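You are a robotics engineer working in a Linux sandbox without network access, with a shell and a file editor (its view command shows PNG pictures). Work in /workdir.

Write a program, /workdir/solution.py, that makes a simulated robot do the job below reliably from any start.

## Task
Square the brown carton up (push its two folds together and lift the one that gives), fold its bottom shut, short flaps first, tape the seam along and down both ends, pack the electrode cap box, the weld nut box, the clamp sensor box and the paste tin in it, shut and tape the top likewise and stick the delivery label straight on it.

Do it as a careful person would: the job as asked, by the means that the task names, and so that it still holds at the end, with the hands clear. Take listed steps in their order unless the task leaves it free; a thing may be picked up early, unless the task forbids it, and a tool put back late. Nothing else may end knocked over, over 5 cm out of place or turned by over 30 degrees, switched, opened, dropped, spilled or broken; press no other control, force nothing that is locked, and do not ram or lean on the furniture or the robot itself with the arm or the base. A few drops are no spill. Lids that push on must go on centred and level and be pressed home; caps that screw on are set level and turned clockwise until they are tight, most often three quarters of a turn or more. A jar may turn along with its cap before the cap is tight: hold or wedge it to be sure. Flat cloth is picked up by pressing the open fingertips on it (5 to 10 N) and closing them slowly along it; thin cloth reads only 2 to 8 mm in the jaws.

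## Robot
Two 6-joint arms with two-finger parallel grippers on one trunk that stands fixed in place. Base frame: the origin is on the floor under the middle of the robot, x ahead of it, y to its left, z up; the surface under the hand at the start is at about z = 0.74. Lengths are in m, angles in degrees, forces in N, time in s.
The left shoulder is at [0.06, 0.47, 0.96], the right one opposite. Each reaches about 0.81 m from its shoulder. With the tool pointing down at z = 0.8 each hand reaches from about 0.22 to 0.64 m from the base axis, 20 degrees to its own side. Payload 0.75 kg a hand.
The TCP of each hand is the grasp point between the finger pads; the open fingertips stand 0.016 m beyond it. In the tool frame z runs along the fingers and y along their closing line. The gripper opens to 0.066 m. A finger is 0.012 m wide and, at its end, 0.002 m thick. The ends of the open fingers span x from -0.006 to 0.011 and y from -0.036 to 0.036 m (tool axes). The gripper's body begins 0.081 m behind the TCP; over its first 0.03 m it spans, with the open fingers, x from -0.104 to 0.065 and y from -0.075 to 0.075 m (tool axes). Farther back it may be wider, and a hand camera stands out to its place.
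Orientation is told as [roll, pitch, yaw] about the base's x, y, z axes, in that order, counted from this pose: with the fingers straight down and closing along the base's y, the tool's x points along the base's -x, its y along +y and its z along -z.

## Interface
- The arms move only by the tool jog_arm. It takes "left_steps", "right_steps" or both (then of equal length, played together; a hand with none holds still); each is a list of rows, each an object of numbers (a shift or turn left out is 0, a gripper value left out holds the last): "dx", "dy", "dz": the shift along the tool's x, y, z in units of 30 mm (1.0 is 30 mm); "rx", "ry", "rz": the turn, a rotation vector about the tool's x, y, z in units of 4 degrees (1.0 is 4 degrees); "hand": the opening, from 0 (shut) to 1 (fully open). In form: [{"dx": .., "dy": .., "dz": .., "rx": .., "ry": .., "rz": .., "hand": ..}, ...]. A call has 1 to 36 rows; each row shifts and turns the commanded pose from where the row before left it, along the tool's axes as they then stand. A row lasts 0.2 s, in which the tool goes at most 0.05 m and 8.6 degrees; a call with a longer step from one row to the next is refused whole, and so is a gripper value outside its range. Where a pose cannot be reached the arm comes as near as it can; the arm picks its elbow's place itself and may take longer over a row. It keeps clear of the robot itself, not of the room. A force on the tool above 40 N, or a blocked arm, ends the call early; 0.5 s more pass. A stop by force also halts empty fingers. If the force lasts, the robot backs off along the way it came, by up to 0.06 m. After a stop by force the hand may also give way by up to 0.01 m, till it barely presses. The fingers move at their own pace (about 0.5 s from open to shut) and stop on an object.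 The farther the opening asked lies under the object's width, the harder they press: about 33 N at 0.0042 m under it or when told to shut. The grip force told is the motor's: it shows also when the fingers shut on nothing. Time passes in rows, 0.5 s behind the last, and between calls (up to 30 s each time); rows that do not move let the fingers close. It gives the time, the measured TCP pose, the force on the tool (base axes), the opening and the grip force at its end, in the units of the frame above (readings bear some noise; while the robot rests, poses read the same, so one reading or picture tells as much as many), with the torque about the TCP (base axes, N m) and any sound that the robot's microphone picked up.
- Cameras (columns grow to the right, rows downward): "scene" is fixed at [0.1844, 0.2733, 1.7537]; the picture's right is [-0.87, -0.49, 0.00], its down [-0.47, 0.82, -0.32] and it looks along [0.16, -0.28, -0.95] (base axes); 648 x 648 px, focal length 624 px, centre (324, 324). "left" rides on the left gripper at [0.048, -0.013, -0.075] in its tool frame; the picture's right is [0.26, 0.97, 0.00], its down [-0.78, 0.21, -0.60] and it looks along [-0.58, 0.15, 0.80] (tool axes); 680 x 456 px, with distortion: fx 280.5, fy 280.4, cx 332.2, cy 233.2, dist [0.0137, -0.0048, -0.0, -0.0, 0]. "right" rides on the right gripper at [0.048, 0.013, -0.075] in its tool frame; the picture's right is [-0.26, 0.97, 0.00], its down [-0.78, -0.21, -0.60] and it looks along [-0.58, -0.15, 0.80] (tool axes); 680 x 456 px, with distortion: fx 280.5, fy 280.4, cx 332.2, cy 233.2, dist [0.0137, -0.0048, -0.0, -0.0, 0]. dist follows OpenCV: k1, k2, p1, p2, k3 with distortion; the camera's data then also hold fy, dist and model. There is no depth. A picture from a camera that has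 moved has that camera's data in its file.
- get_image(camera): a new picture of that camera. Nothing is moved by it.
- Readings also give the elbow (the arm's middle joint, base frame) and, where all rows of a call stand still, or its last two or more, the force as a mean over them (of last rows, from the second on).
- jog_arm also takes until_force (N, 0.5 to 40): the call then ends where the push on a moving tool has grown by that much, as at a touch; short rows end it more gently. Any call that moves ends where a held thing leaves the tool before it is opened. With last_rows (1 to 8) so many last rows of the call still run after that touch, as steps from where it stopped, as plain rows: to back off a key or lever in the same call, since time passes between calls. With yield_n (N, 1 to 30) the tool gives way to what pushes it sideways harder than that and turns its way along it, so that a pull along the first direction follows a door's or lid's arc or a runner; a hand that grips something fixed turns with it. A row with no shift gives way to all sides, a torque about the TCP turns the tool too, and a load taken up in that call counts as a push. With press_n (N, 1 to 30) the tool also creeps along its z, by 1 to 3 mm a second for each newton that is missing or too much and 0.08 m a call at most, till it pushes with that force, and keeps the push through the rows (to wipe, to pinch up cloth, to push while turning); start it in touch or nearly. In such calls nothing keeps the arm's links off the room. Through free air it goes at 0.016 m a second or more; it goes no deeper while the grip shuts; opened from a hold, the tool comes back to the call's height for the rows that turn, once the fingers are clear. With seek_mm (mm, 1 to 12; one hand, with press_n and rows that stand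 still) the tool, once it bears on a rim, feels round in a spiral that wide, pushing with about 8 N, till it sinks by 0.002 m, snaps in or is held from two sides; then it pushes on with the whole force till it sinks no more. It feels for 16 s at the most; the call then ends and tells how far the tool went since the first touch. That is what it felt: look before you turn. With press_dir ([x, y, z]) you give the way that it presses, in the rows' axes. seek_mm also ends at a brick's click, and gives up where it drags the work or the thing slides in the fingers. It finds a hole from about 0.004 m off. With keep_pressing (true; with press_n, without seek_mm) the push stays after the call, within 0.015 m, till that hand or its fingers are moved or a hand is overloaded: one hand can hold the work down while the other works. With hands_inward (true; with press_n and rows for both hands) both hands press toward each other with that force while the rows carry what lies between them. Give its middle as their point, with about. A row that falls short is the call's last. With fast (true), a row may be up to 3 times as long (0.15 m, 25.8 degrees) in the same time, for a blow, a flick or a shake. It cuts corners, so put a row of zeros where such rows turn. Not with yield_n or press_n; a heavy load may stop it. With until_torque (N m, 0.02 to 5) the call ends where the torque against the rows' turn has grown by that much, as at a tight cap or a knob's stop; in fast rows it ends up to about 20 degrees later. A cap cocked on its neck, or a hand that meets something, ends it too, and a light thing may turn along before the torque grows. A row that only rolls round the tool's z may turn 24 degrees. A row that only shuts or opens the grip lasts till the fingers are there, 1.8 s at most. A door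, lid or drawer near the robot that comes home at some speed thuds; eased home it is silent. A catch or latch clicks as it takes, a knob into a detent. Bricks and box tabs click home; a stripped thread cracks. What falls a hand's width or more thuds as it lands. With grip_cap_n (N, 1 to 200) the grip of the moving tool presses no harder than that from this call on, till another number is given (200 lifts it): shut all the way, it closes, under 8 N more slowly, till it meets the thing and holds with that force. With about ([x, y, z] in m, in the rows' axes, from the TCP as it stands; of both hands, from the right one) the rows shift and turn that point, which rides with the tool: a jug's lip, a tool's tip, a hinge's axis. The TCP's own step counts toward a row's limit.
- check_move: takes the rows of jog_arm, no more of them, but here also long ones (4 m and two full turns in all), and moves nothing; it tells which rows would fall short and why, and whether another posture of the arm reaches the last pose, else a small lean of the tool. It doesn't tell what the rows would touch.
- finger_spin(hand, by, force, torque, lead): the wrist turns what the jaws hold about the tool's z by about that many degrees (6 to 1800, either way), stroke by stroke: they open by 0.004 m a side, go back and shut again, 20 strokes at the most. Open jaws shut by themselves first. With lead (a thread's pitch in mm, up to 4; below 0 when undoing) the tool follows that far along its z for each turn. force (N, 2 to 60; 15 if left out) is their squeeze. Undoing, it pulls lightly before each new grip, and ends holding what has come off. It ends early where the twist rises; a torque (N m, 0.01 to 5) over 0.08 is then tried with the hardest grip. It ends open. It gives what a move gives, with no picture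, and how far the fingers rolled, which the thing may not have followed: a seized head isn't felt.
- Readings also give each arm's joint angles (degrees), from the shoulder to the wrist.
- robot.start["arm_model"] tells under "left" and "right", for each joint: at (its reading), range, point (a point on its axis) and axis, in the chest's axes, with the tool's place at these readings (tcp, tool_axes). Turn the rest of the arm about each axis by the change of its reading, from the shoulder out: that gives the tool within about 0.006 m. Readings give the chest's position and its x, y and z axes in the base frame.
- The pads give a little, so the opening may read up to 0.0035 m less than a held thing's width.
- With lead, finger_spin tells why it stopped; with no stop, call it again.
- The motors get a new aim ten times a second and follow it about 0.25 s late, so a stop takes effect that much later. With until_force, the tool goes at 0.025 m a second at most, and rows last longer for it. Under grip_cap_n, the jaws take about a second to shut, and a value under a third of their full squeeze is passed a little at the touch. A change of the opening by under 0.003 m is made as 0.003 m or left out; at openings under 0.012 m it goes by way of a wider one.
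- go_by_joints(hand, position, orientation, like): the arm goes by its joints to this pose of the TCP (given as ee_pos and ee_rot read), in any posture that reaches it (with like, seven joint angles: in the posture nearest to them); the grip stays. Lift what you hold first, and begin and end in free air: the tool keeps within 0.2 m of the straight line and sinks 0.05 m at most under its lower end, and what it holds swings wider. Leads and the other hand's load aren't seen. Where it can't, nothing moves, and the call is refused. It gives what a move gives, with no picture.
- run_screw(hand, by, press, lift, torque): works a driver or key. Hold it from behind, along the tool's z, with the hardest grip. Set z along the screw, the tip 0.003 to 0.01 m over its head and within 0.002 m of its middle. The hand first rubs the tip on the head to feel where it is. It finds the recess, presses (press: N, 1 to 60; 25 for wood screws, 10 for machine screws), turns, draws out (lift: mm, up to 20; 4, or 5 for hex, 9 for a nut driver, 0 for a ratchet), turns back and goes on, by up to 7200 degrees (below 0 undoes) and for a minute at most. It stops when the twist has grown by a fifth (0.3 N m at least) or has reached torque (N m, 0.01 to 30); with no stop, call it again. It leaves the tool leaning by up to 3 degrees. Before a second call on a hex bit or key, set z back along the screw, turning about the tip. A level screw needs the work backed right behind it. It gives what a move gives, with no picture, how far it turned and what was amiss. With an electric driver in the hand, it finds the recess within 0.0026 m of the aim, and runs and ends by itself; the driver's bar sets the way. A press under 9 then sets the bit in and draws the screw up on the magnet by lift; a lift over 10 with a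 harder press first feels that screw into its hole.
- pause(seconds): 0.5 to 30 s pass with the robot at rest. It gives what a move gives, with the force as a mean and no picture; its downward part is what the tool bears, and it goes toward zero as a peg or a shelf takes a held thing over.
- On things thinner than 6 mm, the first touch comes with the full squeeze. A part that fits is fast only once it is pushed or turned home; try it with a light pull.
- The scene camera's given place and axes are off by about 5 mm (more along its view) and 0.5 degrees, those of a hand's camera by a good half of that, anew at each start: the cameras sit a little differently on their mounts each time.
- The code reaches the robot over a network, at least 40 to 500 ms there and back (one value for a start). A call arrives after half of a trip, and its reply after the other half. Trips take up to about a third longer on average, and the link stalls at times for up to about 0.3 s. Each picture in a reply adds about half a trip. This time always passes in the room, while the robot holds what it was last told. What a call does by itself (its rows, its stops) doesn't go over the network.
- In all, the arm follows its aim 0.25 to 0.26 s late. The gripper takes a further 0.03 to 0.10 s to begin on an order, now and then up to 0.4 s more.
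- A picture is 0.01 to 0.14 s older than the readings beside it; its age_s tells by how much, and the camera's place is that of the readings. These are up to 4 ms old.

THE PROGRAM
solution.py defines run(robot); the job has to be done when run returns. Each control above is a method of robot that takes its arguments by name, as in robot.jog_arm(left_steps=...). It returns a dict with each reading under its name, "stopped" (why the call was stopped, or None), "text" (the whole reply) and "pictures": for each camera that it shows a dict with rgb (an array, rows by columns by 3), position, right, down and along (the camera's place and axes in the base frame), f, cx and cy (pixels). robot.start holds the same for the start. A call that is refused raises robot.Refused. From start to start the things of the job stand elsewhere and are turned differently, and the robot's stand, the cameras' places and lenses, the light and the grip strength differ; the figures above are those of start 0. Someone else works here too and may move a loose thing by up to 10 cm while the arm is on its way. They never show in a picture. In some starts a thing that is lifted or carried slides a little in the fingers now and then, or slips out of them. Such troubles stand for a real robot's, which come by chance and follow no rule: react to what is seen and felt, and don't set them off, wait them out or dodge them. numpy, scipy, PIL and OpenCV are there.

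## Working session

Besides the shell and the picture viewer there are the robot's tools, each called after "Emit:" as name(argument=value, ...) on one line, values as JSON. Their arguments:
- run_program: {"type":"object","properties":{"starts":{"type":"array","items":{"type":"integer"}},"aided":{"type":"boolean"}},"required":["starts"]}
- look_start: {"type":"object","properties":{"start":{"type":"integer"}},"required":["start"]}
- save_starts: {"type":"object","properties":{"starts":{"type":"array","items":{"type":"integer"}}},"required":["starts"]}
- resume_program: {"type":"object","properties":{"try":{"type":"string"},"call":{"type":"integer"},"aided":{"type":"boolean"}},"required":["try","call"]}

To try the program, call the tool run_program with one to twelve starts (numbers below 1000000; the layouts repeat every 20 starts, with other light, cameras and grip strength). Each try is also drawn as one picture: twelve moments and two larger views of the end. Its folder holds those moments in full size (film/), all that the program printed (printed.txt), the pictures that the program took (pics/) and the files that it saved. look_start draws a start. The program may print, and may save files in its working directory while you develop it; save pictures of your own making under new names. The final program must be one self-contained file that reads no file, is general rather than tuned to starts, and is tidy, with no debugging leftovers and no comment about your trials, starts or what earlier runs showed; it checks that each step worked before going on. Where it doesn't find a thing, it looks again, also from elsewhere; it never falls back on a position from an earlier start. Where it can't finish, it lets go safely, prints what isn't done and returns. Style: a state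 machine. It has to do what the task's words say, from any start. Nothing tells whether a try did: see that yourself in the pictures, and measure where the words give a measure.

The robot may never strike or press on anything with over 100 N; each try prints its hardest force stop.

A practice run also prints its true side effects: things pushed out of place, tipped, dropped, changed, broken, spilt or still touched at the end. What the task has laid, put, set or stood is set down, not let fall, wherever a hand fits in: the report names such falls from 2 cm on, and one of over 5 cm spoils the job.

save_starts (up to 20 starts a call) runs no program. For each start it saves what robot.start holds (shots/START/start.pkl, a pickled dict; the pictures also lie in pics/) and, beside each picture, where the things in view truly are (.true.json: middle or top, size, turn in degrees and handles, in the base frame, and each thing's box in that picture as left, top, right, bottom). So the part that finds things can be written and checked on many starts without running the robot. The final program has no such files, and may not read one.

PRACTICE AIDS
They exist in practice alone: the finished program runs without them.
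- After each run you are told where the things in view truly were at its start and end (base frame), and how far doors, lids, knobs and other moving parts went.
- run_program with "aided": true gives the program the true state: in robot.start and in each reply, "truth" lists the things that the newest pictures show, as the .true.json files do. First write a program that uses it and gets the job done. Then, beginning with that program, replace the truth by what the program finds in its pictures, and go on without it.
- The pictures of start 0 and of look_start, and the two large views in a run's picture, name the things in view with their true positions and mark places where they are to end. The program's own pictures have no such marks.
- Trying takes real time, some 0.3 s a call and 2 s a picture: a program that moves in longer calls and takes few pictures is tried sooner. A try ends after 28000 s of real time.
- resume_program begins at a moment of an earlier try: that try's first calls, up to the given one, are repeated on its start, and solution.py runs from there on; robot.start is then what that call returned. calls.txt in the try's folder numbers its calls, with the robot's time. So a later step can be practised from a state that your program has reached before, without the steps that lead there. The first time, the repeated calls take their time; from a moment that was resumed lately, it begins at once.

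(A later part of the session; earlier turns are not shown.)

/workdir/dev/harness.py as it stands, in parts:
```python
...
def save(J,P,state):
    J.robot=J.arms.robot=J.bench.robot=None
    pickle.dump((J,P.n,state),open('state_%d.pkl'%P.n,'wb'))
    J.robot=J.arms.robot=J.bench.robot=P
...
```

```bash
cd /workdir; cat src/50_ways.py | sed -n 95,215p; cat src/65_hands.py
```

```text
    """
    s = SIDES[side]
    wall = carton.flap(1, side, 0) @ Pose(R=turn(s * 90 * Z))

    def key(angle, spin=0, opening=FULL_OPENING, gap=0.004, inward=0, down=0, out=0.0, pace=0.015):
        radius = np.interp(angle, (21, 90), (0.05 if carton.sealed else 0.068, 0.035))
        tip = vec(-0.034, s * (radius * sind(angle) - gap * cosd(angle) - out), radius * cosd(angle) + gap * sind(angle) + 0.4 * out)
        pose = Pose(wall(tip), carton.pose.R @ turn(bearing * Z) @ leaning(side, 62, s * spin)) @ Pose((0, s * (opening / 2 + 0.001), -0.016))
        return Key(pose, opening, wall.R @ vec(0, s * inward, -down), pace)

    outside, inside = key(90, 90, gap=0.008, out=0.09, pace=0.01), key(90, 90, gap=0.008, pace=0.01)
    keys = [outside, inside]
    if not carton.short_flaps_in():
        keys = [key(0, gap=0.03), key(0, gap=0.008, pace=0.01)]
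        keys += [key(angle, inward=np.interp(angle, (0, 42, 98), (0, 4, 0)), down=6 * angle / 98) for angle in range(7, 99, 7)]
        keys += [key(98, spin, gap=0.002, down=6) for spin in (30, 60)]
    keys += [key(98, 90, opening, gap=0.002, down=6) for opening in (FULL_OPENING, 0.022, 0.022)]
    return [keys, [key(98, 90, gap=0.002, down=4), inside, outside]]


def back_flap_way(carton, slant):
    """The right hand comes round the back flap's edge; swings it most of the way down; slips off it."""
    def key(angle, opening, out=0.0, down=0):
        flap = carton.flap(1, "back", angle)
        ahead = cosd(slant) * flap.R[:, 1] - sind(slant) * flap.R[:, 2]
        return Key(Pose(flap(0, -0.115, 0.066) - out * ahead, axes_zy(ahead, flap.R[:, 0])), opening, -down * Z, 0.012)

    start = min(carton.flaps[2], 70)
    return [[key(start, 0.04, 0.05), key(start, 0.04)], [key(angle, 0, down=4) for angle in np.linspace(start, 75, 7)[1:]],
            [key(75, 0.012), key(75, 0.012), key(75, 0.012, 0.05)]]


def holding_way(carton, tilt):
    """The left hand presses both long flaps shut, with a finger on each."""
    return [[Key(tool_at(carton.pose(0, 0.085, HALF_HEIGHT + height), carton.pose.R @ leaning("left", tilt)), FULL_OPENING, -down * Z, 0.004)
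             for height, down in ((0.035, 0), (0.002, 18))]]


def front_flap_way(carton, tilt):
    """One finger of the left hand swings the front flap down while the other comes over the back flap; both press them shut."""
    R = carton.pose.R @ leaning("left", tilt)

    def key(angle, gap=0.004, down=0):
        tip = carton.flap(1, "front", angle)(gap, -0.085, np.interp(angle, (35, 75), (0.068, 0.056)))
        return Key(tool_at(tip, R, vec(0, -FULL_OPENING / 2 - 0.001, 0.016)), FULL_OPENING, -down * Z, 0.01)

    return [[key(30, 0.025)] + [key(angle, down=down) for angle, down in zip(np.linspace(30, 75, 7), np.linspace(1, 8, 7))],
            holding_way(carton, tilt)[0][1:]]


def steadying_way(carton, across, bearing, tilt):
    """The left hand bears on the end of a long flap, clear of the seam; with its flank, since a fingertip would dig in."""
    R = carton.pose.R @ turn(bearing * Z) @ leaning("left", tilt, -90)
    return [[Key(tool_at(carton.pose(across, 0.098, HALF_HEIGHT + height), R), 0, -down * Z, pace)
             for height, down, pace in ((0.03, 0, 0.01), (0.005, 0, 0.008), (0.005, 15, 0.008))]]


def gun_over(carton, y, z, lean, tip=0):
    """The tape gun's pose with its roller at this place in the carton's middle plane."""
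    return carton.pose @ Pose((0, y, z), turn(tip * Y) @ axes_zx(-X, vec(0, -sind(lean), -cosd(lean)))) @ Pose(-ROLLER)


def taping_way(carton, grip, near, near_tip, far, far_tip):
    """The tape gun's way: up the right end; along the seam to its middle; on till it touches the left end; down that; away.

    `grip` is the tool's pose in the gun's axes, `near` and `far` are the gun's leans at the two ends. It is tipped sideways
    over the first edge to keep the wrist bent, and on the left end to keep the wrist up. On the ends, the roller's drag would
    pry the gun from the fingers or dig it in, so there it bears lightly, and is pressed on after each short stretch.
    """
    def key(y, z, lean, push=(0, 0), pace=0.008, tip=0):
        tip += far_tip * np.clip(lean / far, 0, 1)
        return Key(gun_over(carton, y, z, lean, tip) @ grip, None, carton.pose.R @ vec(0, *push), pace)

    end, top = HALF_LENGTH + ROLLER_RADIUS, HALF_HEIGHT + ROLLER_RADIUS
    stations = HALF_HEIGHT - vec(0.016, 0.029, 0.042, 0.055)
    low = stations[-1]
    rising = [key(-end - 0.03, HALF_HEIGHT - 0.035, near)]
    for z in HALF_HEIGHT - vec(0.037, 0.028, 0.019, 0.01, 0.002):
        rising += [key(-end - 0.002, z, near, pace=0.005), key(-end, z, near, (9, -2)), key(-end, z, near, (9, -2)), key(-end - 0.002, z, near)]
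    along = [key(-end, top, near, (5, 3), 0.005), key(-end + 0.004, top + 0.01, near + 10, (4, 3), 0.004, near_tip),
             key(-HALF_LENGTH + 0.01, top + 0.01, -15, (3, 0), 0.004, near_tip), key(-HALF_LENGTH + 0.014, top, -5, (2, -9), 0.004),
             key(0, top, -5, (1, -9))]
    corner = [(HALF_LENGTH + 0.02 * cosd(angle), HALF_HEIGHT + 0.02 * sind(angle)) for angle in (75, 45, 15)]
    onward = [key(HALF_LENGTH - 0.008, top, -5, (1, -9))]
    onward += [key(y, z, lean, pace=0.004) for (y, z), lean in zip(corner, np.linspace(-5, far, 5)[1:4])]
    onward += [key(end + 0.01, stations[0], far, pace=0.005), key(end, stations[0], far, (-7, 0), 0.004)]
    down = []
    for above, below in zip(stations, stations[1:]):
        down += [key(end, above, far, (-2, 0)), key(end, below, far, (-3, 0), 0.004), key(end + 0.005, below, far, pace=0.004),
                 key(end, below, far, (-7, 0), 0.003)]
    away = [key(end + 0.005, low, far), key(end + 0.035, low + 0.01, 45), key(end + 0.06, low + 0.05, 25),
            key(end + 0.06, top + 0.1, 0, pace=0.012)]
    return [rising, along, onward, down, away]


def lowering_way(pose, opening, height=0.08):
    """Come straight down to a pose."""
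    return [[Key(pose + rise * Z, opening, pace=pace) for rise, pace in ((height, 0.015), (0.04, 0.012), (LAST_STRETCH, 0.005), (0, 0.005))]]


def toppling_way(gun, spin):
    """Push a gun that stands on its edge over onto its side, by the top of its roll."""
    stops = ((0.055, 0.07), (0.055, 0), (-0.02, 0), (-0.02, 0.07))
    return [[Key(tool_at(gun(0.127, 0.06, z) + rise * Z, turn(spin * Z) @ DOWN), 0, pace=0.008) for z, rise in stops]]


def raising_way(gun, spin):
    """Come down to the tail of a gun that lies upside down; lift that till the gun hangs from it, well within reach."""
    grip = level(gun(GUN_TAIL) + 0.003 * Z, heading(gun.R[:, 0]) + spin) @ Pose(R=DOWN)
    out = (grip.p - shoulder("right")) * (1, 1, 0)
    inward = max(norm(out) - 0.42, 0) * -unit(out)
    return lowering_way(grip, 0.046) + [[Key(grip + shift, None, pace=0.01) for shift in (0.1 * Z, 0.285 * Z + inward)]]


def reclining_way(gun, grip):
    """Tip the hanging gun past the vertical, touch its nose down, and lower its tail round that till it lies at `gun`."""
    def key(tilt, rise, pitch):
        tail = GUN_NOSE + turn(tilt * Y) @ (GUN_TAIL - GUN_NOSE) + rise * Z
        return Key(gun @ Pose(tail, turn((90 - pitch) * Y) @ grip.R), None, pace=0.01)

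    return [[key(90, 0.04, 0), key(84, 0.025, 25)] + [key(tilt, 0.005 * sind(tilt), 0.3 * tilt) for tilt in np.linspace(80, 0, 9)]]


# ---------------------------------------------------------------- planning and looking

PARK = vec(-55, -42, 122, 0, 80, 0)


class Way:
    """A hand's keys in stages, with what was chosen for them, how well the arm gets through them, and its joint path."""

    def __init__(self, side, stages=(), choice=None, merit=-np.inf, path=None):
        self.side, self.stages, self.choice, self.merit, self.path = side, list(stages), choice, merit, path

    def moved(self, shift):
        stages = [[Key(shift @ key.pose, key.opening, shift.R @ key.push, key.pace) for key in stage] for stage in self.stages]
        return Way(self.side, stages, self.choice, self.merit, self.path)


def first_good(options, merit=lambda option: option.merit, good=0.8):
    """The first option that is good enough, else the best one."""
    best = None
    for option in options:
        if best is None or merit(option) > merit(best):
            best = option
        if merit(best) > good:
            break
    return best


def least_merit(ways):
    return min(way.merit for way in ways)


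class Hands:
    """Chooses the hands' ways among the things on the bench, and takes hands and cameras where they are needed."""

    def __init__(self, robot):
        self.arms = Arms(robot)
        self.bench = Bench(robot, self.arms)

    def choose(self, side, make, choices, clear, touched=(), good=0.8, holding=None, bend=1):
        """The way `make(choice)` for the first of the choices that the arm manages well, else for the best.

        `holding` tells what the hand will hold by then, if not what it holds now; `bend` is the side to which the wrist is best bent.
        """
        clear, touched = Crowd(clear), Crowd(list(touched) + FURNITURE)
        arm, best = copy.copy(self.arms[side]), Way(side)
        if holding:
            arm.load, arm.width = holding, holding.width
        for choice in choices:
            stages = make(choice)
            merit, path = arm.rehearse(sum(stages, []), clear, touched, bend, best.merit)
            if merit > best.merit:
                best = Way(side, stages, choice, merit, path)
            if merit > good:
                break
        return best

    def with_room(self, move):
        """Make a free move; if it finds no way, park the idle hands and try again."""
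        try:
            move()
        except NoWay:
            for side in ("left", "right", "left"):
                if self.arms[side].idle():
                    with suppress(NoWay):
                        self.park(side)
            move()

    def enter(self, *ways):
        """Take the hands to where their ways begin."""
        def move():
            for way in ways:
                arm, second = self.arms[way.side], self.arms[other(way.side)]
                crowd = Crowd(second.solids())
                if len(ways) == 1 and second.idle() and min(arm.clearance(q, crowd, arm.width) for q in way.path) < 0.012:
                    self.park(second.side)
                self.arms.travel(way.side, way.path[0], self.bench.things(), way.stages[0][0].opening)

        for way in ways:
            if way.merit < 0:
                raise Failed(f"the {way.side} hand cannot get at its work")
        self.with_room(move)

    def follow(self, *ways):
        """Go through the next stage of each way, in step."""
        self.arms.follow(**{way.side: way.stages.pop(0) for way in ways})

    def shift(self, side, shift, opening=None):
        """Move a hand straight by so much, no longer pushing."""
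        goal = self.arms[side].goal
        self.arms.follow(**{side: [Key(goal), Key(goal + shift, opening, pace=0.012)]})

    def back_off(self, side):
        """Take a hand out of whatever it may touch, in short straight steps."""
        arm = self.arms[side]
        crowd = Crowd(self.bench.things() + FURNITURE + self.arms[other(side)].solids())

        def merit(direction):
            path = arm.line(arm.q, [Key(arm.goal + length * direction) for length in (0.01, 0.025, 0.04)])
            if not path or min(map(comfort, path)) < min(0, comfort(arm.q)):
                return -np.inf
            return np.mean([arm.clearance(q, crowd, arm.width) for q in path]) + 0.006 * direction @ natural

        for _ in range(4):
            natural = -arm.goal.R[:, 2] if arm.load is NOTHING else Z
            directions = [unit(natural + aside) for aside in (0 * Z, Z, -X, Y, -Y, 2 * Y, -2 * Y, X)]
            if arm.clearance(arm.q, crowd, arm.width) < 0.025 and merit(max(directions, key=merit)) > -np.inf:
                self.shift(side, 0.04 * max(directions, key=merit))

    def watch(self, target, offsets):
        self.with_room(lambda: [self.aim(side, target, offset) for side, offset in offsets.items()])

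    def aim(self, side, target, offset):
        """Take a hand's camera to about `offset` from the target, with the target clear of the fingers."""
        arm, things = self.arms[side], self.bench.things()
        crowd = Crowd(things + FURNITURE + self.arms[other(side)].solids())
        toward = unit((shoulder(side) - target - offset) * (1, 1, 0))
        options = []
        for detour in (0 * Z, 0.06 * Z, 0.06 * toward, 0.06 * toward + 0.07 * Z, 0.14 * toward, 0.14 * toward + 0.1 * Z, 0.24 * toward):
            eye = target + offset + detour
            for roll in range(0, 360, 15):
                camera = Pose(eye, axes_zx(target - eye, vec(1, 0.2, 0.1)) @ turn(roll * Z) @ turn(-20 * X))
                q = arm.reach(camera @ CAMERA_ON_TOOL[side].inverse())
                if q is not None and comfort(q) > 0.6:
                    options.append((norm((q - arm.q) * (1, 1, 1, 0.6, 0.6, 0.4)) + 1000 * norm(detour), q))
        for _, q in sorted(options, key=lambda option: option[0]):
            if arm.clearance(q, crowd, FULL_OPENING) > 0.035:
                return self.arms.travel(side, q, things, FULL_OPENING if arm.load is NOTHING else None)
        self.park(side)

    def park(self, side):
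        if np.abs(self.arms[side].q - PARK).max() > 5:
            self.arms.travel(side, PARK, self.bench.things(), FULL_OPENING if self.arms[side].load is NOTHING else None)

    def look_round(self, name, find, target, *sides):
        """Find a thing near the target with the scene camera and these hands' cameras, from one place after another."""
        for bearing, distance, height in ((0, 0.28, 0.22), (30, 0.2, 0.3), (-30, 0.3, 0.28)):
            self.watch(target, {side: turn(SIDES[side] * (bearing - 100) * Z) @ vec(distance, 0, height) for side in sides})
            if find(self.bench.pictures(*sides)):
                return
        raise Failed(f"the {name} is not to be seen")

    def approach(self, name, find, where, plan):
        """Take the hands to the ways that `plan` gives, and give these once the thing is seen to be still there."""
        confirmed = False
        for _ in range(4):
            ways, before = plan(), where()
            sides = [way.side for way in ways]
            self.enter(*ways)
            seen = find(self.bench.pictures(*sides))
            if confirmed and not seen:
                return ways
            if not seen:
                self.look_round(name, find, before.p, *sides)
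            distance, angle = before.gap(where())
            confirmed = distance < 0.012 and angle < 6
            if confirmed and seen:
                return [way.moved(where() @ before.inverse()) for way in ways]
        raise Failed(f"the {name} does not stay in its place")
```

```bash
cd /workdir; for s in 48 56; do echo == $s; awk '/== tape/{n++} n==2' runs/125_start$s/log.txt | cut -c1-250 | head -24; done; ls runs/125_start48/film; tail -30 runs/125_start48/calls.txt | cut -c1-200; cat dev/harness.py | head -120
```

```text
== 48
#430 t982 cpu37 pic126 == tape
   #430 enter r 0.4 (-50,0)
   #434 t989 carton ok (391,-168,14.3) sp92 [89,84,89,83] | (385,-167,14.4) z792 sp87.8 b[90,90,90,90] t[90,90,90,90]
   #434 t989 grip ok [0,-1,-1] [0.9 2.7 0.5]
   #434 enter r 0.3 (-50,0)
   NOTE #436 t1000 heard: rip, rip, rip
   NOTE #437 t1003 heard: rip
   NOTE #438 t1009 heard: rip, rip, rip, rip
   #439 enter l 0.5 (0.072,-34,74)
   NOTE #442 t1025 heard: rip, rip, rip, rip
   NOTE #443 t1032 heard: rip, snap, rip, rip
   STOP #444 t1033 stopped in row 6 (right hand): the force on the tool passed its limit at 40 N (the readings are from after the stop); the commanded pose is now the measured one F [1,0,1] [-2,-17,0]
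   FAILED #444 stopped in row 6 (right hand): the force on the tool passed its limit at 40 N (the readings are from after the stop); the commanded pose is now the measured one ['tape', 'roll', 'follow', 'follow', 'play', 'jog', 'check']
tape: stopped in row 6 (right hand): the force on the tool passed its limit at 40 N (the readings are from after the stop); the commanded pose is now the measured one
#444 t1033 cpu40 pic129 == recover
   STOP #449 t1040 stopped in row 5 (right hand): the force on the tool passed its limit at 40 N (the readings are from after the stop); the commanded pose is now the measured one F [-2,1,1] [-2,-16,-1]
   FAILED #449 stopped in row 5 (right hand): the force on the tool passed its limit at 40 N (the readings are from after the stop); the commanded pose is now the measured one ['recover', 'free_hands', 'back_off', 'shift', 'follow', 'play', 'jog', 'c
recover: stopped in row 5 (right hand): the force on the tool passed its limit at 40 N (the readings are from after the stop); the commanded pose is now the measured one
#449 t1040 cpu40 pic129 == recover
   STOP #453 t1046 stopped in row 4 (right hand): the force on the tool passed its limit at 40 N (the readings are from after the stop); the commanded pose is now the measured one F [-3,2,2] [-1,-7,-1]
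   FAILED #453 stopped in row 4 (right hand): the force on the tool passed its limit at 40 N (the readings are from after the stop); the commanded pose is now the measured one ['recover', 'free_hands', 'back_off', 'shift', 'follow', 'play', 'jog', 'c
recover: stopped in row 4 (right hand): the force on the tool passed its limit at 40 N (the readings are from after the stop); the commanded pose is now the measured one
#453 t1046 cpu40 pic129 == recover
   STOP #457 t1051 stopped in row 4 (right hand): the force on the tool passed its limit at 40 N (the readings are from after the stop); the commanded pose is now the measured one F [-3,3,2] [-2,-15,0]
== 56
#434 t1123 cpu37 pic128 == tape
   #434 enter r 0.5 (-50,0)
   #438 t1131 carton ok (386,-182,14.4) sp92 [89,89,88,90] | (384,-186,14.0) z792 sp87.9 b[90,90,90,90] t[90,90,90,90]
   #438 t1131 grip ok [-7,-1,3] [-0.2  3.8 -0.1]
   #438 enter r 0.5 (-50,0)
   NOTE #440 t1143 heard: rip, snap, rip, snap, rip, rip
   NOTE #441 t1147 heard: rip
   NOTE #442 t1153 heard: rip, rip, rip
   #443 enter l 0.6 (0.072,-34,70)
   NOTE #446 t1171 heard: rip, rip, rip, rip
   NOTE #447 t1177 heard: rip, snap, rip, rip
   STOP #448 t1179 stopped in row 6 (right hand): the force on the tool passed its limit at 40 N (the readings are from after the stop); the commanded pose is now the measured one F [-1,1,2] [-3,-13,-1]
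   FAILED #448 stopped in row 6 (right hand): the force on the tool passed its limit at 40 N (the readings are from after the stop); the commanded pose is now the measured one ['tape', 'roll', 'follow', 'follow', 'play', 'jog', 'check']
tape: stopped in row 6 (right hand): the force on the tool passed its limit at 40 N (the readings are from after the stop); the commanded pose is now the measured one
#448 t1179 cpu40 pic131 == recover
   STOP #453 t1187 stopped in row 5 (right hand): the force on the tool passed its limit at 40 N (the readings are from after the stop); the commanded pose is now the measured one F [-1,1,0] [-3,-18,-1]
   FAILED #453 stopped in row 5 (right hand): the force on the tool passed its limit at 40 N (the readings are from after the stop); the commanded pose is now the measured one ['recover', 'free_hands', 'back_off', 'shift', 'follow', 'play', 'jog', 'c
recover: stopped in row 5 (right hand): the force on the tool passed its limit at 40 N (the readings are from after the stop); the commanded pose is now the measured one
#453 t1187 cpu40 pic131 == recover
   STOP #457 t1194 stopped in row 4 (right hand): the force on the tool passed its limit at 40 N (the readings are from after the stop); the commanded pose is now the measured one F [-3,2,2] [-1,-3,-2]
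   FAILED #457 stopped in row 4 (right hand): the force on the tool passed its limit at 40 N (the readings are from after the stop); the commanded pose is now the measured one ['recover', 'free_hands', 'back_off', 'shift', 'follow', 'play', 'jog', 'c
recover: stopped in row 4 (right hand): the force on the tool passed its limit at 40 N (the readings are from after the stop); the commanded pose is now the measured one
#457 t1194 cpu40 pic131 == recover
   STOP #461 t1200 stopped in row 4 (right hand): the force on the tool passed its limit at 40 N (the readings are from after the stop); the commanded pose is now the measured one F [-3,3,1] [-1,-1,-2]
00_0s.png
01_110s.png
02_217s.png
03_387s.png
04_504s.png
05_612s.png
06_700s.png
07_809s.png
08_888s.png
09_937s.png
10_961s.png
11_1072s.png
444 1033.8 s jog_arm
445 1034.7 s jog_arm
446 1036.8 s pause
447 1037.8 s jog_arm
448 1039.4 s jog_arm
449 1040.9 s jog_arm
450 1041.7 s jog_arm
451 1043.7 s pause
452 1044.7 s jog_arm
453 1046.1 s jog_arm
454 1046.9 s jog_arm
455 1049.0 s pause
456 1050.0 s jog_arm
457 1051.3 s jog_arm
458 1052.1 s jog_arm
459 1054.2 s pause
460 1055.2 s jog_arm
461 1056.6 s jog_arm
462 1057.4 s jog_arm
463 1059.4 s pause
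464 1060.2 s jog_arm
465 1061.7 s jog_arm
466 1062.4 s jog_arm
467 1064.5 s pause
468 1065.5 s jog_arm
469 1066.9 s jog_arm
470 1067.7 s jog_arm
471 1069.8 s pause
472 1070.7 s jog_arm
473 1072.3 s jog_arm


# ======== development harness
import sys
TRACE={}; OUT=sys.stdout
import pickle, sys, types, traceback, time, glob, os
np.set_printoptions(precision=3, suppress=True, linewidth=200)
def mm(v): return str(np.round(np.asarray(v)*1000).astype(int).tolist()).replace(' ','')
def dg(v): return str(np.round(np.asarray(v)).astype(int).tolist()).replace(' ','')
def pl(p): return '(%d,%d,%.1f)'%(round(p[0]*1000),round(p[1]*1000),p[2])
class Proxy:
    def __init__(s, robot): s.r=robot; s.n=0; s.t=0; s.Refused=robot.Refused; s.start=robot.start; s.truth={}; s.last=None; s.pics=0
    def __getattr__(s, name):
        f=getattr(s.r,name)
        def call(**k):
            s.n+=1
            r=f(**k); s.last=r if 'left_wrist_force' in r else s.last; s.t=r.get('time',s.t)
            if name=='get_image': s.pics+=1
            for t in r.get('truth') or []: s.truth[t['name']]=t
            if r.get('stopped'): print('   STOP #%d t%d'%(s.n,s.t),r['stopped'],'F',dg(r['left_wrist_force']),dg(r['right_wrist_force']))
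            for l in r['text'].split('\n'):
                if 'heard' in l or 'short' in l or 'left the' in l or 'slid' in l: print('   NOTE #%d t%d'%(s.n,s.t),l[:200])
            return r
        return call
def true_carton(T):
    try:
        w=[np.array(T[n]['centre']) for n in ('brown carton','brown carton back wall','brown carton left wall')]
    except KeyError: return '?'
    c=(w[0]+w[1])/2; d=w[2]-c
    s='%s z%d'%(pl([c[0],c[1],heading(d)-90]),c[2]*1000)
    s+=' sp%s'%T['brown carton left wall'].get('now')
    for e in ('bottom','top'):
        a=[T.get('brown carton %s %s flap'%(n,e),{}).get('now') or 0 for n in WALLS]
        if max(np.abs(a))>2: s+=' %s%s'%(e[0],dg(a))
    return s.replace(', ',',')
def hook(J,P):
    b=J.bench
    def wrapf(name,show):
        f=getattr(Bench,name)
        def g(self,*a):
            if name in ('find_carton','find_grip','find_gun') and len(a[0])<5:
                vs=[copy.copy(v) for v in a[0]]
                for v in vs: v.maps={}; v.rgb=cv2.imencode('.png',v.rgb)[1]
                pickle.dump((vs,self.carton,self.doubts,dict(P.truth),{n:(self.arms[n].pose,self.arms[n].solids()) for n in SIDES},self.gun),open('%s_%d.pkl'%(name[5:],P.n),'wb'))
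            r=f(self,*a)
            try: print('   #%d t%d %s %s %s'%(P.n,P.t,name[5:],'ok' if r else 'NO',show(r,*a)))
            except Exception as e: print('   log',name,repr(e))
            return r
        setattr(Bench,name,g)
    def tr(n):
        t=P.truth.get(n)
        return '' if not t else '| %s %s'%(mm(t['centre']),t.get('yaw'))
    def sc(r,*a):
        c=b.carton; return '%s sp%.0f %s'%(pl(c.place),c.spread,dg(c.flaps))+(' | '+true_carton(P.truth) if P.truth else '')
    wrapf('find_carton',sc); wrapf('find_flat_carton',sc)
    wrapf('find_item',lambda r,it,v:'%s %s h%d %s'%(it.name[:5],pl(place_of(it.pose)),it.size[2]*1000,tr(it.name)))
    wrapf('find_gun',lambda r,*v:'%s %s %s'%(pl(place_of(b.gun)),b.gun_rest,[P.truth.get('red tape gun',{}).get(k) for k in ('handles','yaw','tilt')]))
    wrapf('find_tumbled_gun',lambda r,*v:'%s %s %s'%(pl(place_of(b.gun)),b.gun_rest,[P.truth.get('red tape gun',{}).get(k) for k in ('handles','yaw','tilt')]))
    wrapf('find_label',lambda r,v:'%s %s'%(pl(place_of(b.label)),tr('delivery label')))
    wrapf('find_grip',lambda r,v,g:'%s %s'%(mm((g.inverse()@r).p),rotvec((g.inverse()@r).R).round(1)))
    en=Hands.enter
    def enter(self,*ways):
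        print('   #%d enter'%P.n,*['%s %.1f %s'%(w.side[0],w.merit,short(w.choice)) for w in ways]); en(self,*ways)
    Hands.enter=enter
def trace(J,P,every=1,cams=('scene',)):
    fo=Arms.follow
    def follow(self,**tr):
        n=len(next(iter(tr.values())))
        for i in range(0,n,every):
            fo(self,**{s:k[i:i+every] for s,k in tr.items()}); snap(J,*cams)
            print('     #%d k%d'%(P.n,min(i+every,n)-1),*['%s%s e%s F%s w%.1f'%(s[0],mm(self[s].pose.p),mm(self[s].pose.p-self[s].goal.p),dg(P.last[s+'_wrist_force']),self[s].width*1000) for s in tr],true_carton(P.truth))
    Arms.follow=follow
    return lambda: setattr(Arms,'follow',fo)
def short(c):
    if isinstance(c,Pose): return 'P'+mm(c.p)+dg(to_euler(c.R))
    if isinstance(c,(tuple,list)): return '('+','.join(map(short,c))+')'
    return '%.3g'%c if isinstance(c,(float,int,np.number)) else str(c)
def register():
    m=types.ModuleType('sol'); m.__dict__.update(globals()); sys.modules['sol']=m
    for v in list(globals().values()):
        if isinstance(v,type) and v.__module__==Pose.__module__ and v is not Pose: v.__module__='sol'
    Pose.__module__='sol'
def save(J,P,state):
    J.robot=J.arms.robot=J.bench.robot=None
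    pickle.dump((J,P.n,state),open('state_%d.pkl'%P.n,'wb'))
    J.robot=J.arms.robot=J.bench.robot=P
def snap(J,*cams):
    for c in cams or ('scene',): J.bench.robot.get_image(camera=c)
def run(robot):
    sys.stdout=open('log.txt','w',buffering=1)
    register(); P=Proxy(robot); state='survey'
    if RESUME:
        J,P.n,state=pickle.load(open('/workdir/runs/%s/state_%d.pkl'%RESUME[:2],'rb'))
        J.robot=J.arms.robot=J.bench.robot=P; J.arms.note(robot.start)
        for k,v in Job(P).__dict__.items(): J.__dict__.setdefault(k,v)
        J.arms.__dict__.setdefault('sounds',Counter())
        for k,v in Bench(None,None).__dict__.items(): J.bench.__dict__.setdefault(k,v)
        for it in J.bench.items: it.__dict__.setdefault('upset',False)
        for s in SIDES:
            if J.arms[s].load.thing is None: J.arms[s].load=NOTHING
        J.failures.clear()
        if len(RESUME)>2: state=RESUME[2]
    else: J=Job(P); J.robot=P
    hook(J,P); step=Job.step; t0=time.process_time()
    def stepped(self,state):
        print('#%d t%d cpu%d pic%d == %s'%(P.n,P.t,time.process_time()-t0,P.pics,state)); save(self,P,state)
        if state in UNTIL and (not RESUME or P.n>RESUME[1]): raise SystemExit
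        undo=trace(self,P,*TRACE[state]) if state in TRACE else lambda:0
        try:
            r=step(self,state); undo(); return r
        except (Failed,robot.Refused) as e:
            print('   FAILED #%d'%P.n,e,[f.name for f in traceback.extract_tb(e.__traceback__)][2:])
            if not RECOVER: snap(self,'scene','left','right'); print(true_carton(P.truth)); raise SystemExit
            raise
    Job.step=stepped
    try: J.run(state)
    except SystemExit: pass
    except Exception: traceback.print_exc(file=sys.stdout)
    print('end #%d t%d cpu%d'%(P.n,P.t,time.process_time()-t0)); sys.stdout=OUT
```

```bash
cd /workdir; ls runs/125_start48/ | grep -v pkl; ls runs/125_start48/pics | tail -8; cat dev/x3.py; cat dev/x2.py; sed -n 215,453p src/20_arms.py
```

```text
calls.txt
film
film.png
log.txt
pics
printed.txt
solution.py
466_right.json
466_right.png
468_scene.json
468_scene.png
469_left.json
469_left.png
470_right.json
470_right.png
def _tr(name):
    f=getattr(Hands,name)
    def g(self,*w):
        f(self,*w)
        if sys._getframe(1).f_code.co_name in ('square','carry','fold_short','fold_long','roll','tape','lay_label','hold_shut'):
            snap(self); print('    #%d %s'%(self.robot.n,name[0]),true_carton(self.robot.truth),dg(self.arms.left.force),dg(self.arms.right.force))
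    setattr(Hands,name,g)
_tr('follow'); _tr('shift')
_run=run
def run(robot):
    global RESUME,UNTIL
    def when(c):
        for l in open('/workdir/runs/%s/calls.txt'%c[0]):
            p=l.split()
            if p and p[0]==str(c[1]): return float(p[1])
    c=min(CASES,key=lambda c:abs(when(c)-robot.start['time']))
    RESUME=c[:2]+c[3:]; UNTIL=c[2].split()
    _run(robot)
def _tr(name):
    f=getattr(Hands,name)
    def g(self,*w):
        f(self,*w)
        if sys._getframe(1).f_code.co_name in ('square','carry','fold_short','fold_long','roll','tape','lay_label','hold_shut'):
            snap(self); print('    #%d %s'%(self.robot.n,name[0]),true_carton(self.robot.truth),dg(self.arms.left.force),dg(self.arms.right.force))
    setattr(Hands,name,g)
_tr('follow'); _tr('shift')
        """Joint angles for a row of keys, or None where the arm cannot follow them."""
        path = [start]
        for key in keys:
            path.append(self.reach(key.pose, path[-1]))
            if path[-1] is None or np.abs(path[-1] - path[-2]).max() > 100:
                return None
        return path[1:]

    def rehearse(self, keys, clear, touched, bend, bar):
        """How well the arm would get through the keys (1 at best, below 0 if not at all), and its joint path.

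        It is to keep off the crowd `clear`; only its fingers may touch the crowd `touched`.
        Ways that do no better than `bar` are not followed up.
        """
        best = (-np.inf, None)
        if not all(postures(self.side, key.pose + -self.shift) for key in keys):
            return best
        keys = filled_in(keys)
        for first in postures(self.side, keys[0].pose + -self.shift):
            path = self.line(first, keys)
            if path:
                straightest = min(map(least_bend, [first] + path, path))
                merit, width = min(1, (straightest - 2) / 12, *map(comfort, path)) - 0.1 * (first[4] * bend < 0), self.width
                for q, key in zip(path, keys):
                    width = width if key.opening is None else key.opening
                    if merit > max(bar, best[0]):
                        merit = min(merit, self.clearance(q, clear, width) / 0.02, self.clearance(q, touched, None) / 0.015)
                best = max(best, (merit, path), key=lambda found: found[0])
        return best


def other(side):
    return "left" if side == "right" else "right"


def joint_steps(side, start, end, step, swing):
    """Even steps of the joints, in each of which the tool goes and turns no more than so much."""
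    samples = [forward(side, q) for q in np.linspace(start, end, 7)]
    count = max(6 * max(d / step, a / swing) for d, a in (a.gap(b) for a, b in zip(samples, samples[1:])))
    count = max(count, np.abs(end - start).max() / (1.6 * swing), 1)
    return list(np.linspace(start, end, int(np.ceil(count)) + 1)[1:])


def flips(a, b):
    return a[4] * b[4] < 0


def bent(q, like):
    """The joint angles with the wrist clearly bent, to the same side as in `like`."""
    return np.r_[q[:4], np.sign(like[4]) * max(abs(q[4]), 9), q[5]]


def through(stops):
    """The route through these joint angles, on which the wrist passes its straight position with the other joints at rest."""
    route = stops[:1]
    for a, b in zip(stops, stops[1:]):
        route += [bent(a + (b - a) * a[4] / (a[4] - b[4]), q) for q in (a, b) if flips(a, b)] + [b]
    return route


def find_route(arm, end, crowd, width, margin, barred):
    """Joint angles, from where the arm is to `end`, between which it moves clear of the crowd.

    The wrist flips only with much room round it, and not near the `barred` places.
    """
    side, start = arm.side, arm.q
    ends = [(forward(side, q)(FINGERTIP), arm.clearance(q, crowd, width)) for q in (start, end)]

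    def free(a, b):
        steps = joint_steps(side, a, b, 0.015, 5.0)
        if flips(a, b):
            return all(arm.clearance(q, crowd, width) > 0.055 and all(norm(arm.at(q).p - place) > 0.06 for place in barred) for q in (a, b))
        for q in steps[::-4] + steps:
            tip = forward(side, q)(FINGERTIP)
            needed = min(margin, *(gap - 0.003 + 0.1 * norm(tip - at) for at, gap in ends))
            if arm.clearance(q, crowd, width) < needed:
                return False
        return True

    chance = np.random.default_rng(0)

    def aside(q):
        for _ in range(20):
            pose = forward(side, q)
            shift = chance.uniform(0, 0.12) * Z - chance.uniform(0, 0.08) * pose.R[:, 2] + chance.normal(0, 0.03, 3)
            found = inverse(side, pose + shift, q)
            if found is not None:
                return bent(found, found)
        return bent(q, q) - chance.uniform(3, 15) * np.eye(6)[1]

    def cost(route):
        return sum(norm((b - a) * (1, 1, 1, 0.4, 0.4, 0.25)) + 30 * flips(a, b) for a, b in zip(route, route[1:]))

    for stops in range(4):
        routes = [through([start] + [aside(start + (end - start) * part) for part in parts] + [end])
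                  for parts in np.sort(np.clip(chance.uniform(-0.4, 1.4, (max(40 * stops, 1), stops)), 0, 1))]
        for route in sorted(routes, key=cost):
            if all(free(a, b) for a, b in sorted(zip(route, route[1:]), key=lambda leg: not flips(*leg))):
                return route
    raise NoWay(f"the {side} arm finds no free way")


class Arms:
    """Both arms, moved together through jog_arm."""

    def __init__(self, robot):
        self.robot = robot
        self.left, self.right = Arm("left"), Arm("right")
        self.sounds = Counter()
        self.note(robot.start)
        self.left.take_measured()
        self.right.take_measured()

    def __getitem__(self, side):
        return getattr(self, side)

    def note(self, reply):
        self.left.read(reply)
        self.right.read(reply)
        self.sounds.update(re.findall(r"\w+", " ".join(re.findall(r"heard:(.*)", reply.get("text", "")))))

    def anchor(self, side, q):
        """Send a free arm by its joints to a goal near by, so that later steps count from a known place; tells whether it went."""
        arm = self[side]
        aimed = copy.copy(arm)
        command = aimed.command_for(q)
        pose = forward(side, command)
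        try:
            reply = self.robot.go_by_joints(hand=side, position=pose.p.tolist(), orientation=to_euler(pose.R).tolist(),
                                            like=np.insert(command, 2, 0).tolist())
        except self.robot.Refused:
            return False
        arm.q, arm.lead, arm.sent, arm.adrift = q, aimed.lead, pose, False
        self.check(reply)
        return True

    def jog(self, **arguments):
        try:
            reply = self.robot.jog_arm(**arguments)
        except self.robot.Refused as refusal:
            reply = dict(self.robot.pause(seconds=0.5), stopped=f"refused: {refusal}")
        self.check(reply)

    def check(self, reply):
        """See that a move has run to its end with nothing lost."""
        self.note(reply)
        if reply["stopped"]:
            self.left.take_measured()
            self.right.take_measured()
            raise Stopped(reply["stopped"])
        for side in SIDES:
            self[side].adrift |= f"{side} hand out of reach" in reply["text"]
            if self[side].has_lost_load():
                raise Failed(f"the {self[side].load.thing} has slipped out of the {side} hand")

    def play(self, paths):
        """Run equally long paths of joint angles, each with an opening and a push."""
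        standing = {side: (self[side].q, self[side].opening, self[side].push) for side in SIDES}
        rows, owners = {side: [] for side in paths}, []
        for index, moments in enumerate(zip(*paths.values())):
            targets, count = {}, 1
            for side, (q, _, push) in zip(paths, moments):
                arm = self[side]
                arm.push, swing = push, np.abs(q - arm.q).max()
                targets[side] = forward(side, arm.command_for(q))
                distance, angle = arm.sent.gap(targets[side])
                count = max(count, distance / 0.048, angle / 8.3, swing / 12.5)
            for left in range(int(np.ceil(count)), 0, -1):
                owners.append(index)
                for side, (_, opening, _) in zip(paths, moments):
                    rows[side].append(self[side].row_to(self[side].sent.toward(targets[side], 1 / left), opening))
        for first in range(0, len(owners), 36):
            try:
                self.jog(**{side + "_steps": rows[side][first:first + 36] for side in paths})
            except Stopped as stop:
                brushed = re.search(r"row (\d+) \((left|right) hand\): the held thing left", str(stop))
                if not brushed or self[brushed[2]].load is not NOTHING:
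                    raise
                index = owners[min(first + int(brushed[1]), len(owners)) - 1]
                return self.play({side: paths.get(side, [standing[side]] * (owners[-1] + 1))[index:] for side in SIDES})

    def follow(self, **tracks):
        """Move one hand or both, in step, straight from key to key."""
        between = {side: [] for side in tracks}
        at = {side: self[side].key for side in tracks}
        for keys in zip(*tracks.values()):
            count = max(at[side].rows_to(key, self[side].load.point) for side, key in zip(tracks, keys))
            for side, key in zip(tracks, keys):
                between[side] += [at[side].toward(key, i / count, self[side].load.point) for i in range(1, count + 1)]
                at[side] = key
        paths = {side: self[side].line(self[side].q, keys) for side, keys in between.items()}
        if None in paths.values():
            raise Failed("an arm cannot follow its path")
        self.play({side: [(q, key.opening, key.push) for q, key in zip(paths[side], between[side])] for side in tracks})

    def travel(self, side, end, things, opening=None, margin=0.025, barred=()):
        """A free move to joint angles, round the things and the other arm."""
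        arm = self[side]
        crowd = Crowd(things + FURNITURE + self[other(side)].solids())
        if arm.clearance(end, crowd, arm.width if opening is None else opening) < 0 or len(barred) > 4:
            raise NoWay(f"there is no room where the {side} hand is to go")
        narrow = arm.width if opening is None else min(arm.width, opening)
        narrowing = opening if narrow == opening else None
        stops = find_route(arm, end, crowd, narrow, margin, barred)
        path = [arm.q] * (1 + int((arm.width - narrow) / 0.04))
        for a, b in zip(stops, stops[1:]):
            if flips(a, b):
                # Rows cannot tell the arm how to pass through a straight wrist; it does that by its joints.
                self.play({side: [(q, narrowing, 0 * Z) for q in path]})
                if not self.anchor(side, b):
                    return self.travel(side, end, things, opening, margin, (*barred, arm.goal.p))
                path = []
            elif arm.load is NOTHING:
                path += joint_steps(side, a, b, 0.04, 7.5)
            else:
                path += [a + (b - a) * sind(angle) ** 2 for angle in np.linspace(0, 90, 3 + len(joint_steps(side, a, b, 0.02, 4)))]
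        self.play({side: [(q, narrowing, 0 * Z) for q in path] + [(end, opening, 0 * Z)] * 2 * (narrowing != opening)})
        astray = norm(arm.pose.p - arm.goal.p) > 0.009 or np.abs(arm.angles + arm.zero - end).max() > 10
        if (arm.adrift or astray) and not self.anchor(side, end) and astray:
            self.left.take_measured()
            self.right.take_measured()
            raise Failed(f"the {side} arm has not got where it was to go")

    def sink(self, side, depth, step):
        """Lower a hand step by step, by `depth` at the most; tells whether it is held up."""
        arm = self[side]
        start, free, lag = arm.goal, arm.force[2], max((arm.pose.p - arm.goal.p)[2], 0)
        for down in np.arange(step, depth + step / 2, step):
            self.follow(**{side: [Key(start + -down * Z)]})
            if (arm.pose.p - arm.goal.p)[2] > lag + 0.002 or arm.force[2] > free + 10:
                return True
        return False

    def grip(self, side, opening, force=200):
        self[side].opening = opening
        self.jog(grip_cap_n=force, **{side + "_steps": [{"hand": float(np.clip(opening / FULL_OPENING, 0, 1))}]})

    def wait(self, seconds):
        self.note(self.robot.pause(seconds=seconds))
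```

View /workdir/runs/125_start48/film/11_1072s.png

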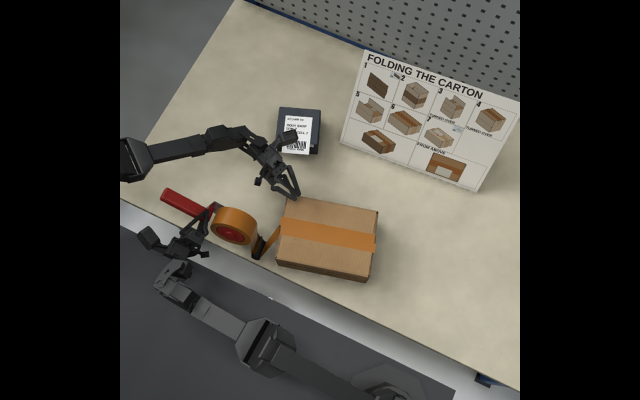

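```bash
cd /workdir; python -c "
from PIL import Image
a=Image.open('runs/125_start48/film.png'); print(a.size)
b=Image.open('runs/125_start56/film.png')
w,h=a.size
im=Image.new('RGB',(w,h))
im.paste(a.crop((0,h//2,w,h)),(0,0)); im.paste(b.crop((0,h//2,w,h)),(0,h//2)); im.save('v/a.png')
"; awk '/== tape/{n++} n==2' runs/125_start48/log.txt | cut -c1-200 | tail -32; cat runs/125_start48/printed.txt | tail -5
```

```text
(1280, 1000)
#469 t1066 cpu40 pic129 == recover
   STOP #473 t1072 stopped in row 5 (right hand): the force on the tool passed its limit at 40 N (the readings are from after the stop); the commanded pose is now the measured one F [2,-1,1] [-1,-16,0
   FAILED #473 stopped in row 5 (right hand): the force on the tool passed its limit at 40 N (the readings are from after the stop); the commanded pose is now the measured one ['recover', 'free_hands'
recover: stopped in row 5 (right hand): the force on the tool passed its limit at 40 N (the readings are from after the stop); the commanded pose is now the measured one
#473 t1072 cpu40 pic129 == tidy
Traceback (most recent call last):
  File "solution.py", line 2785, in run
    try: J.run(state)
         ~~~~~^^^^^^^
  File "solution.py", line 2662, in run
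    state = self.step(state)
  File "solution.py", line 2779, in stepped
    r=step(self,state); undo(); return r
  File "solution.py", line 2657, in step
    return getattr(self, state)()
           ~~~~~~~~~~~~~~~~~~~~^^
  File "solution.py", line 2652, in give_up
    self.step(state)
    ~~~~~~~~~^^^^^^^
  File "solution.py", line 2779, in stepped
    r=step(self,state); undo(); return r
  File "solution.py", line 2657, in step
    return getattr(self, state)()
           ~~~~~~~~~~~~~~~~~~~~^^
  File "solution.py", line 2583, in tidy
    self.look_for_gun()
    ~~~~~~~~~~~~~~~~~^^
  File "solution.py", line 2189, in look_for_gun
    return self.look_round("tape gun", bench.find_gun, bench.gun(0.05, 0, 0), "right")
                                                       ~~~~~~~~~^^^^^^^^^^^^
TypeError: 'NoneType' object is not callable
end #473 t1072 cpu40
```

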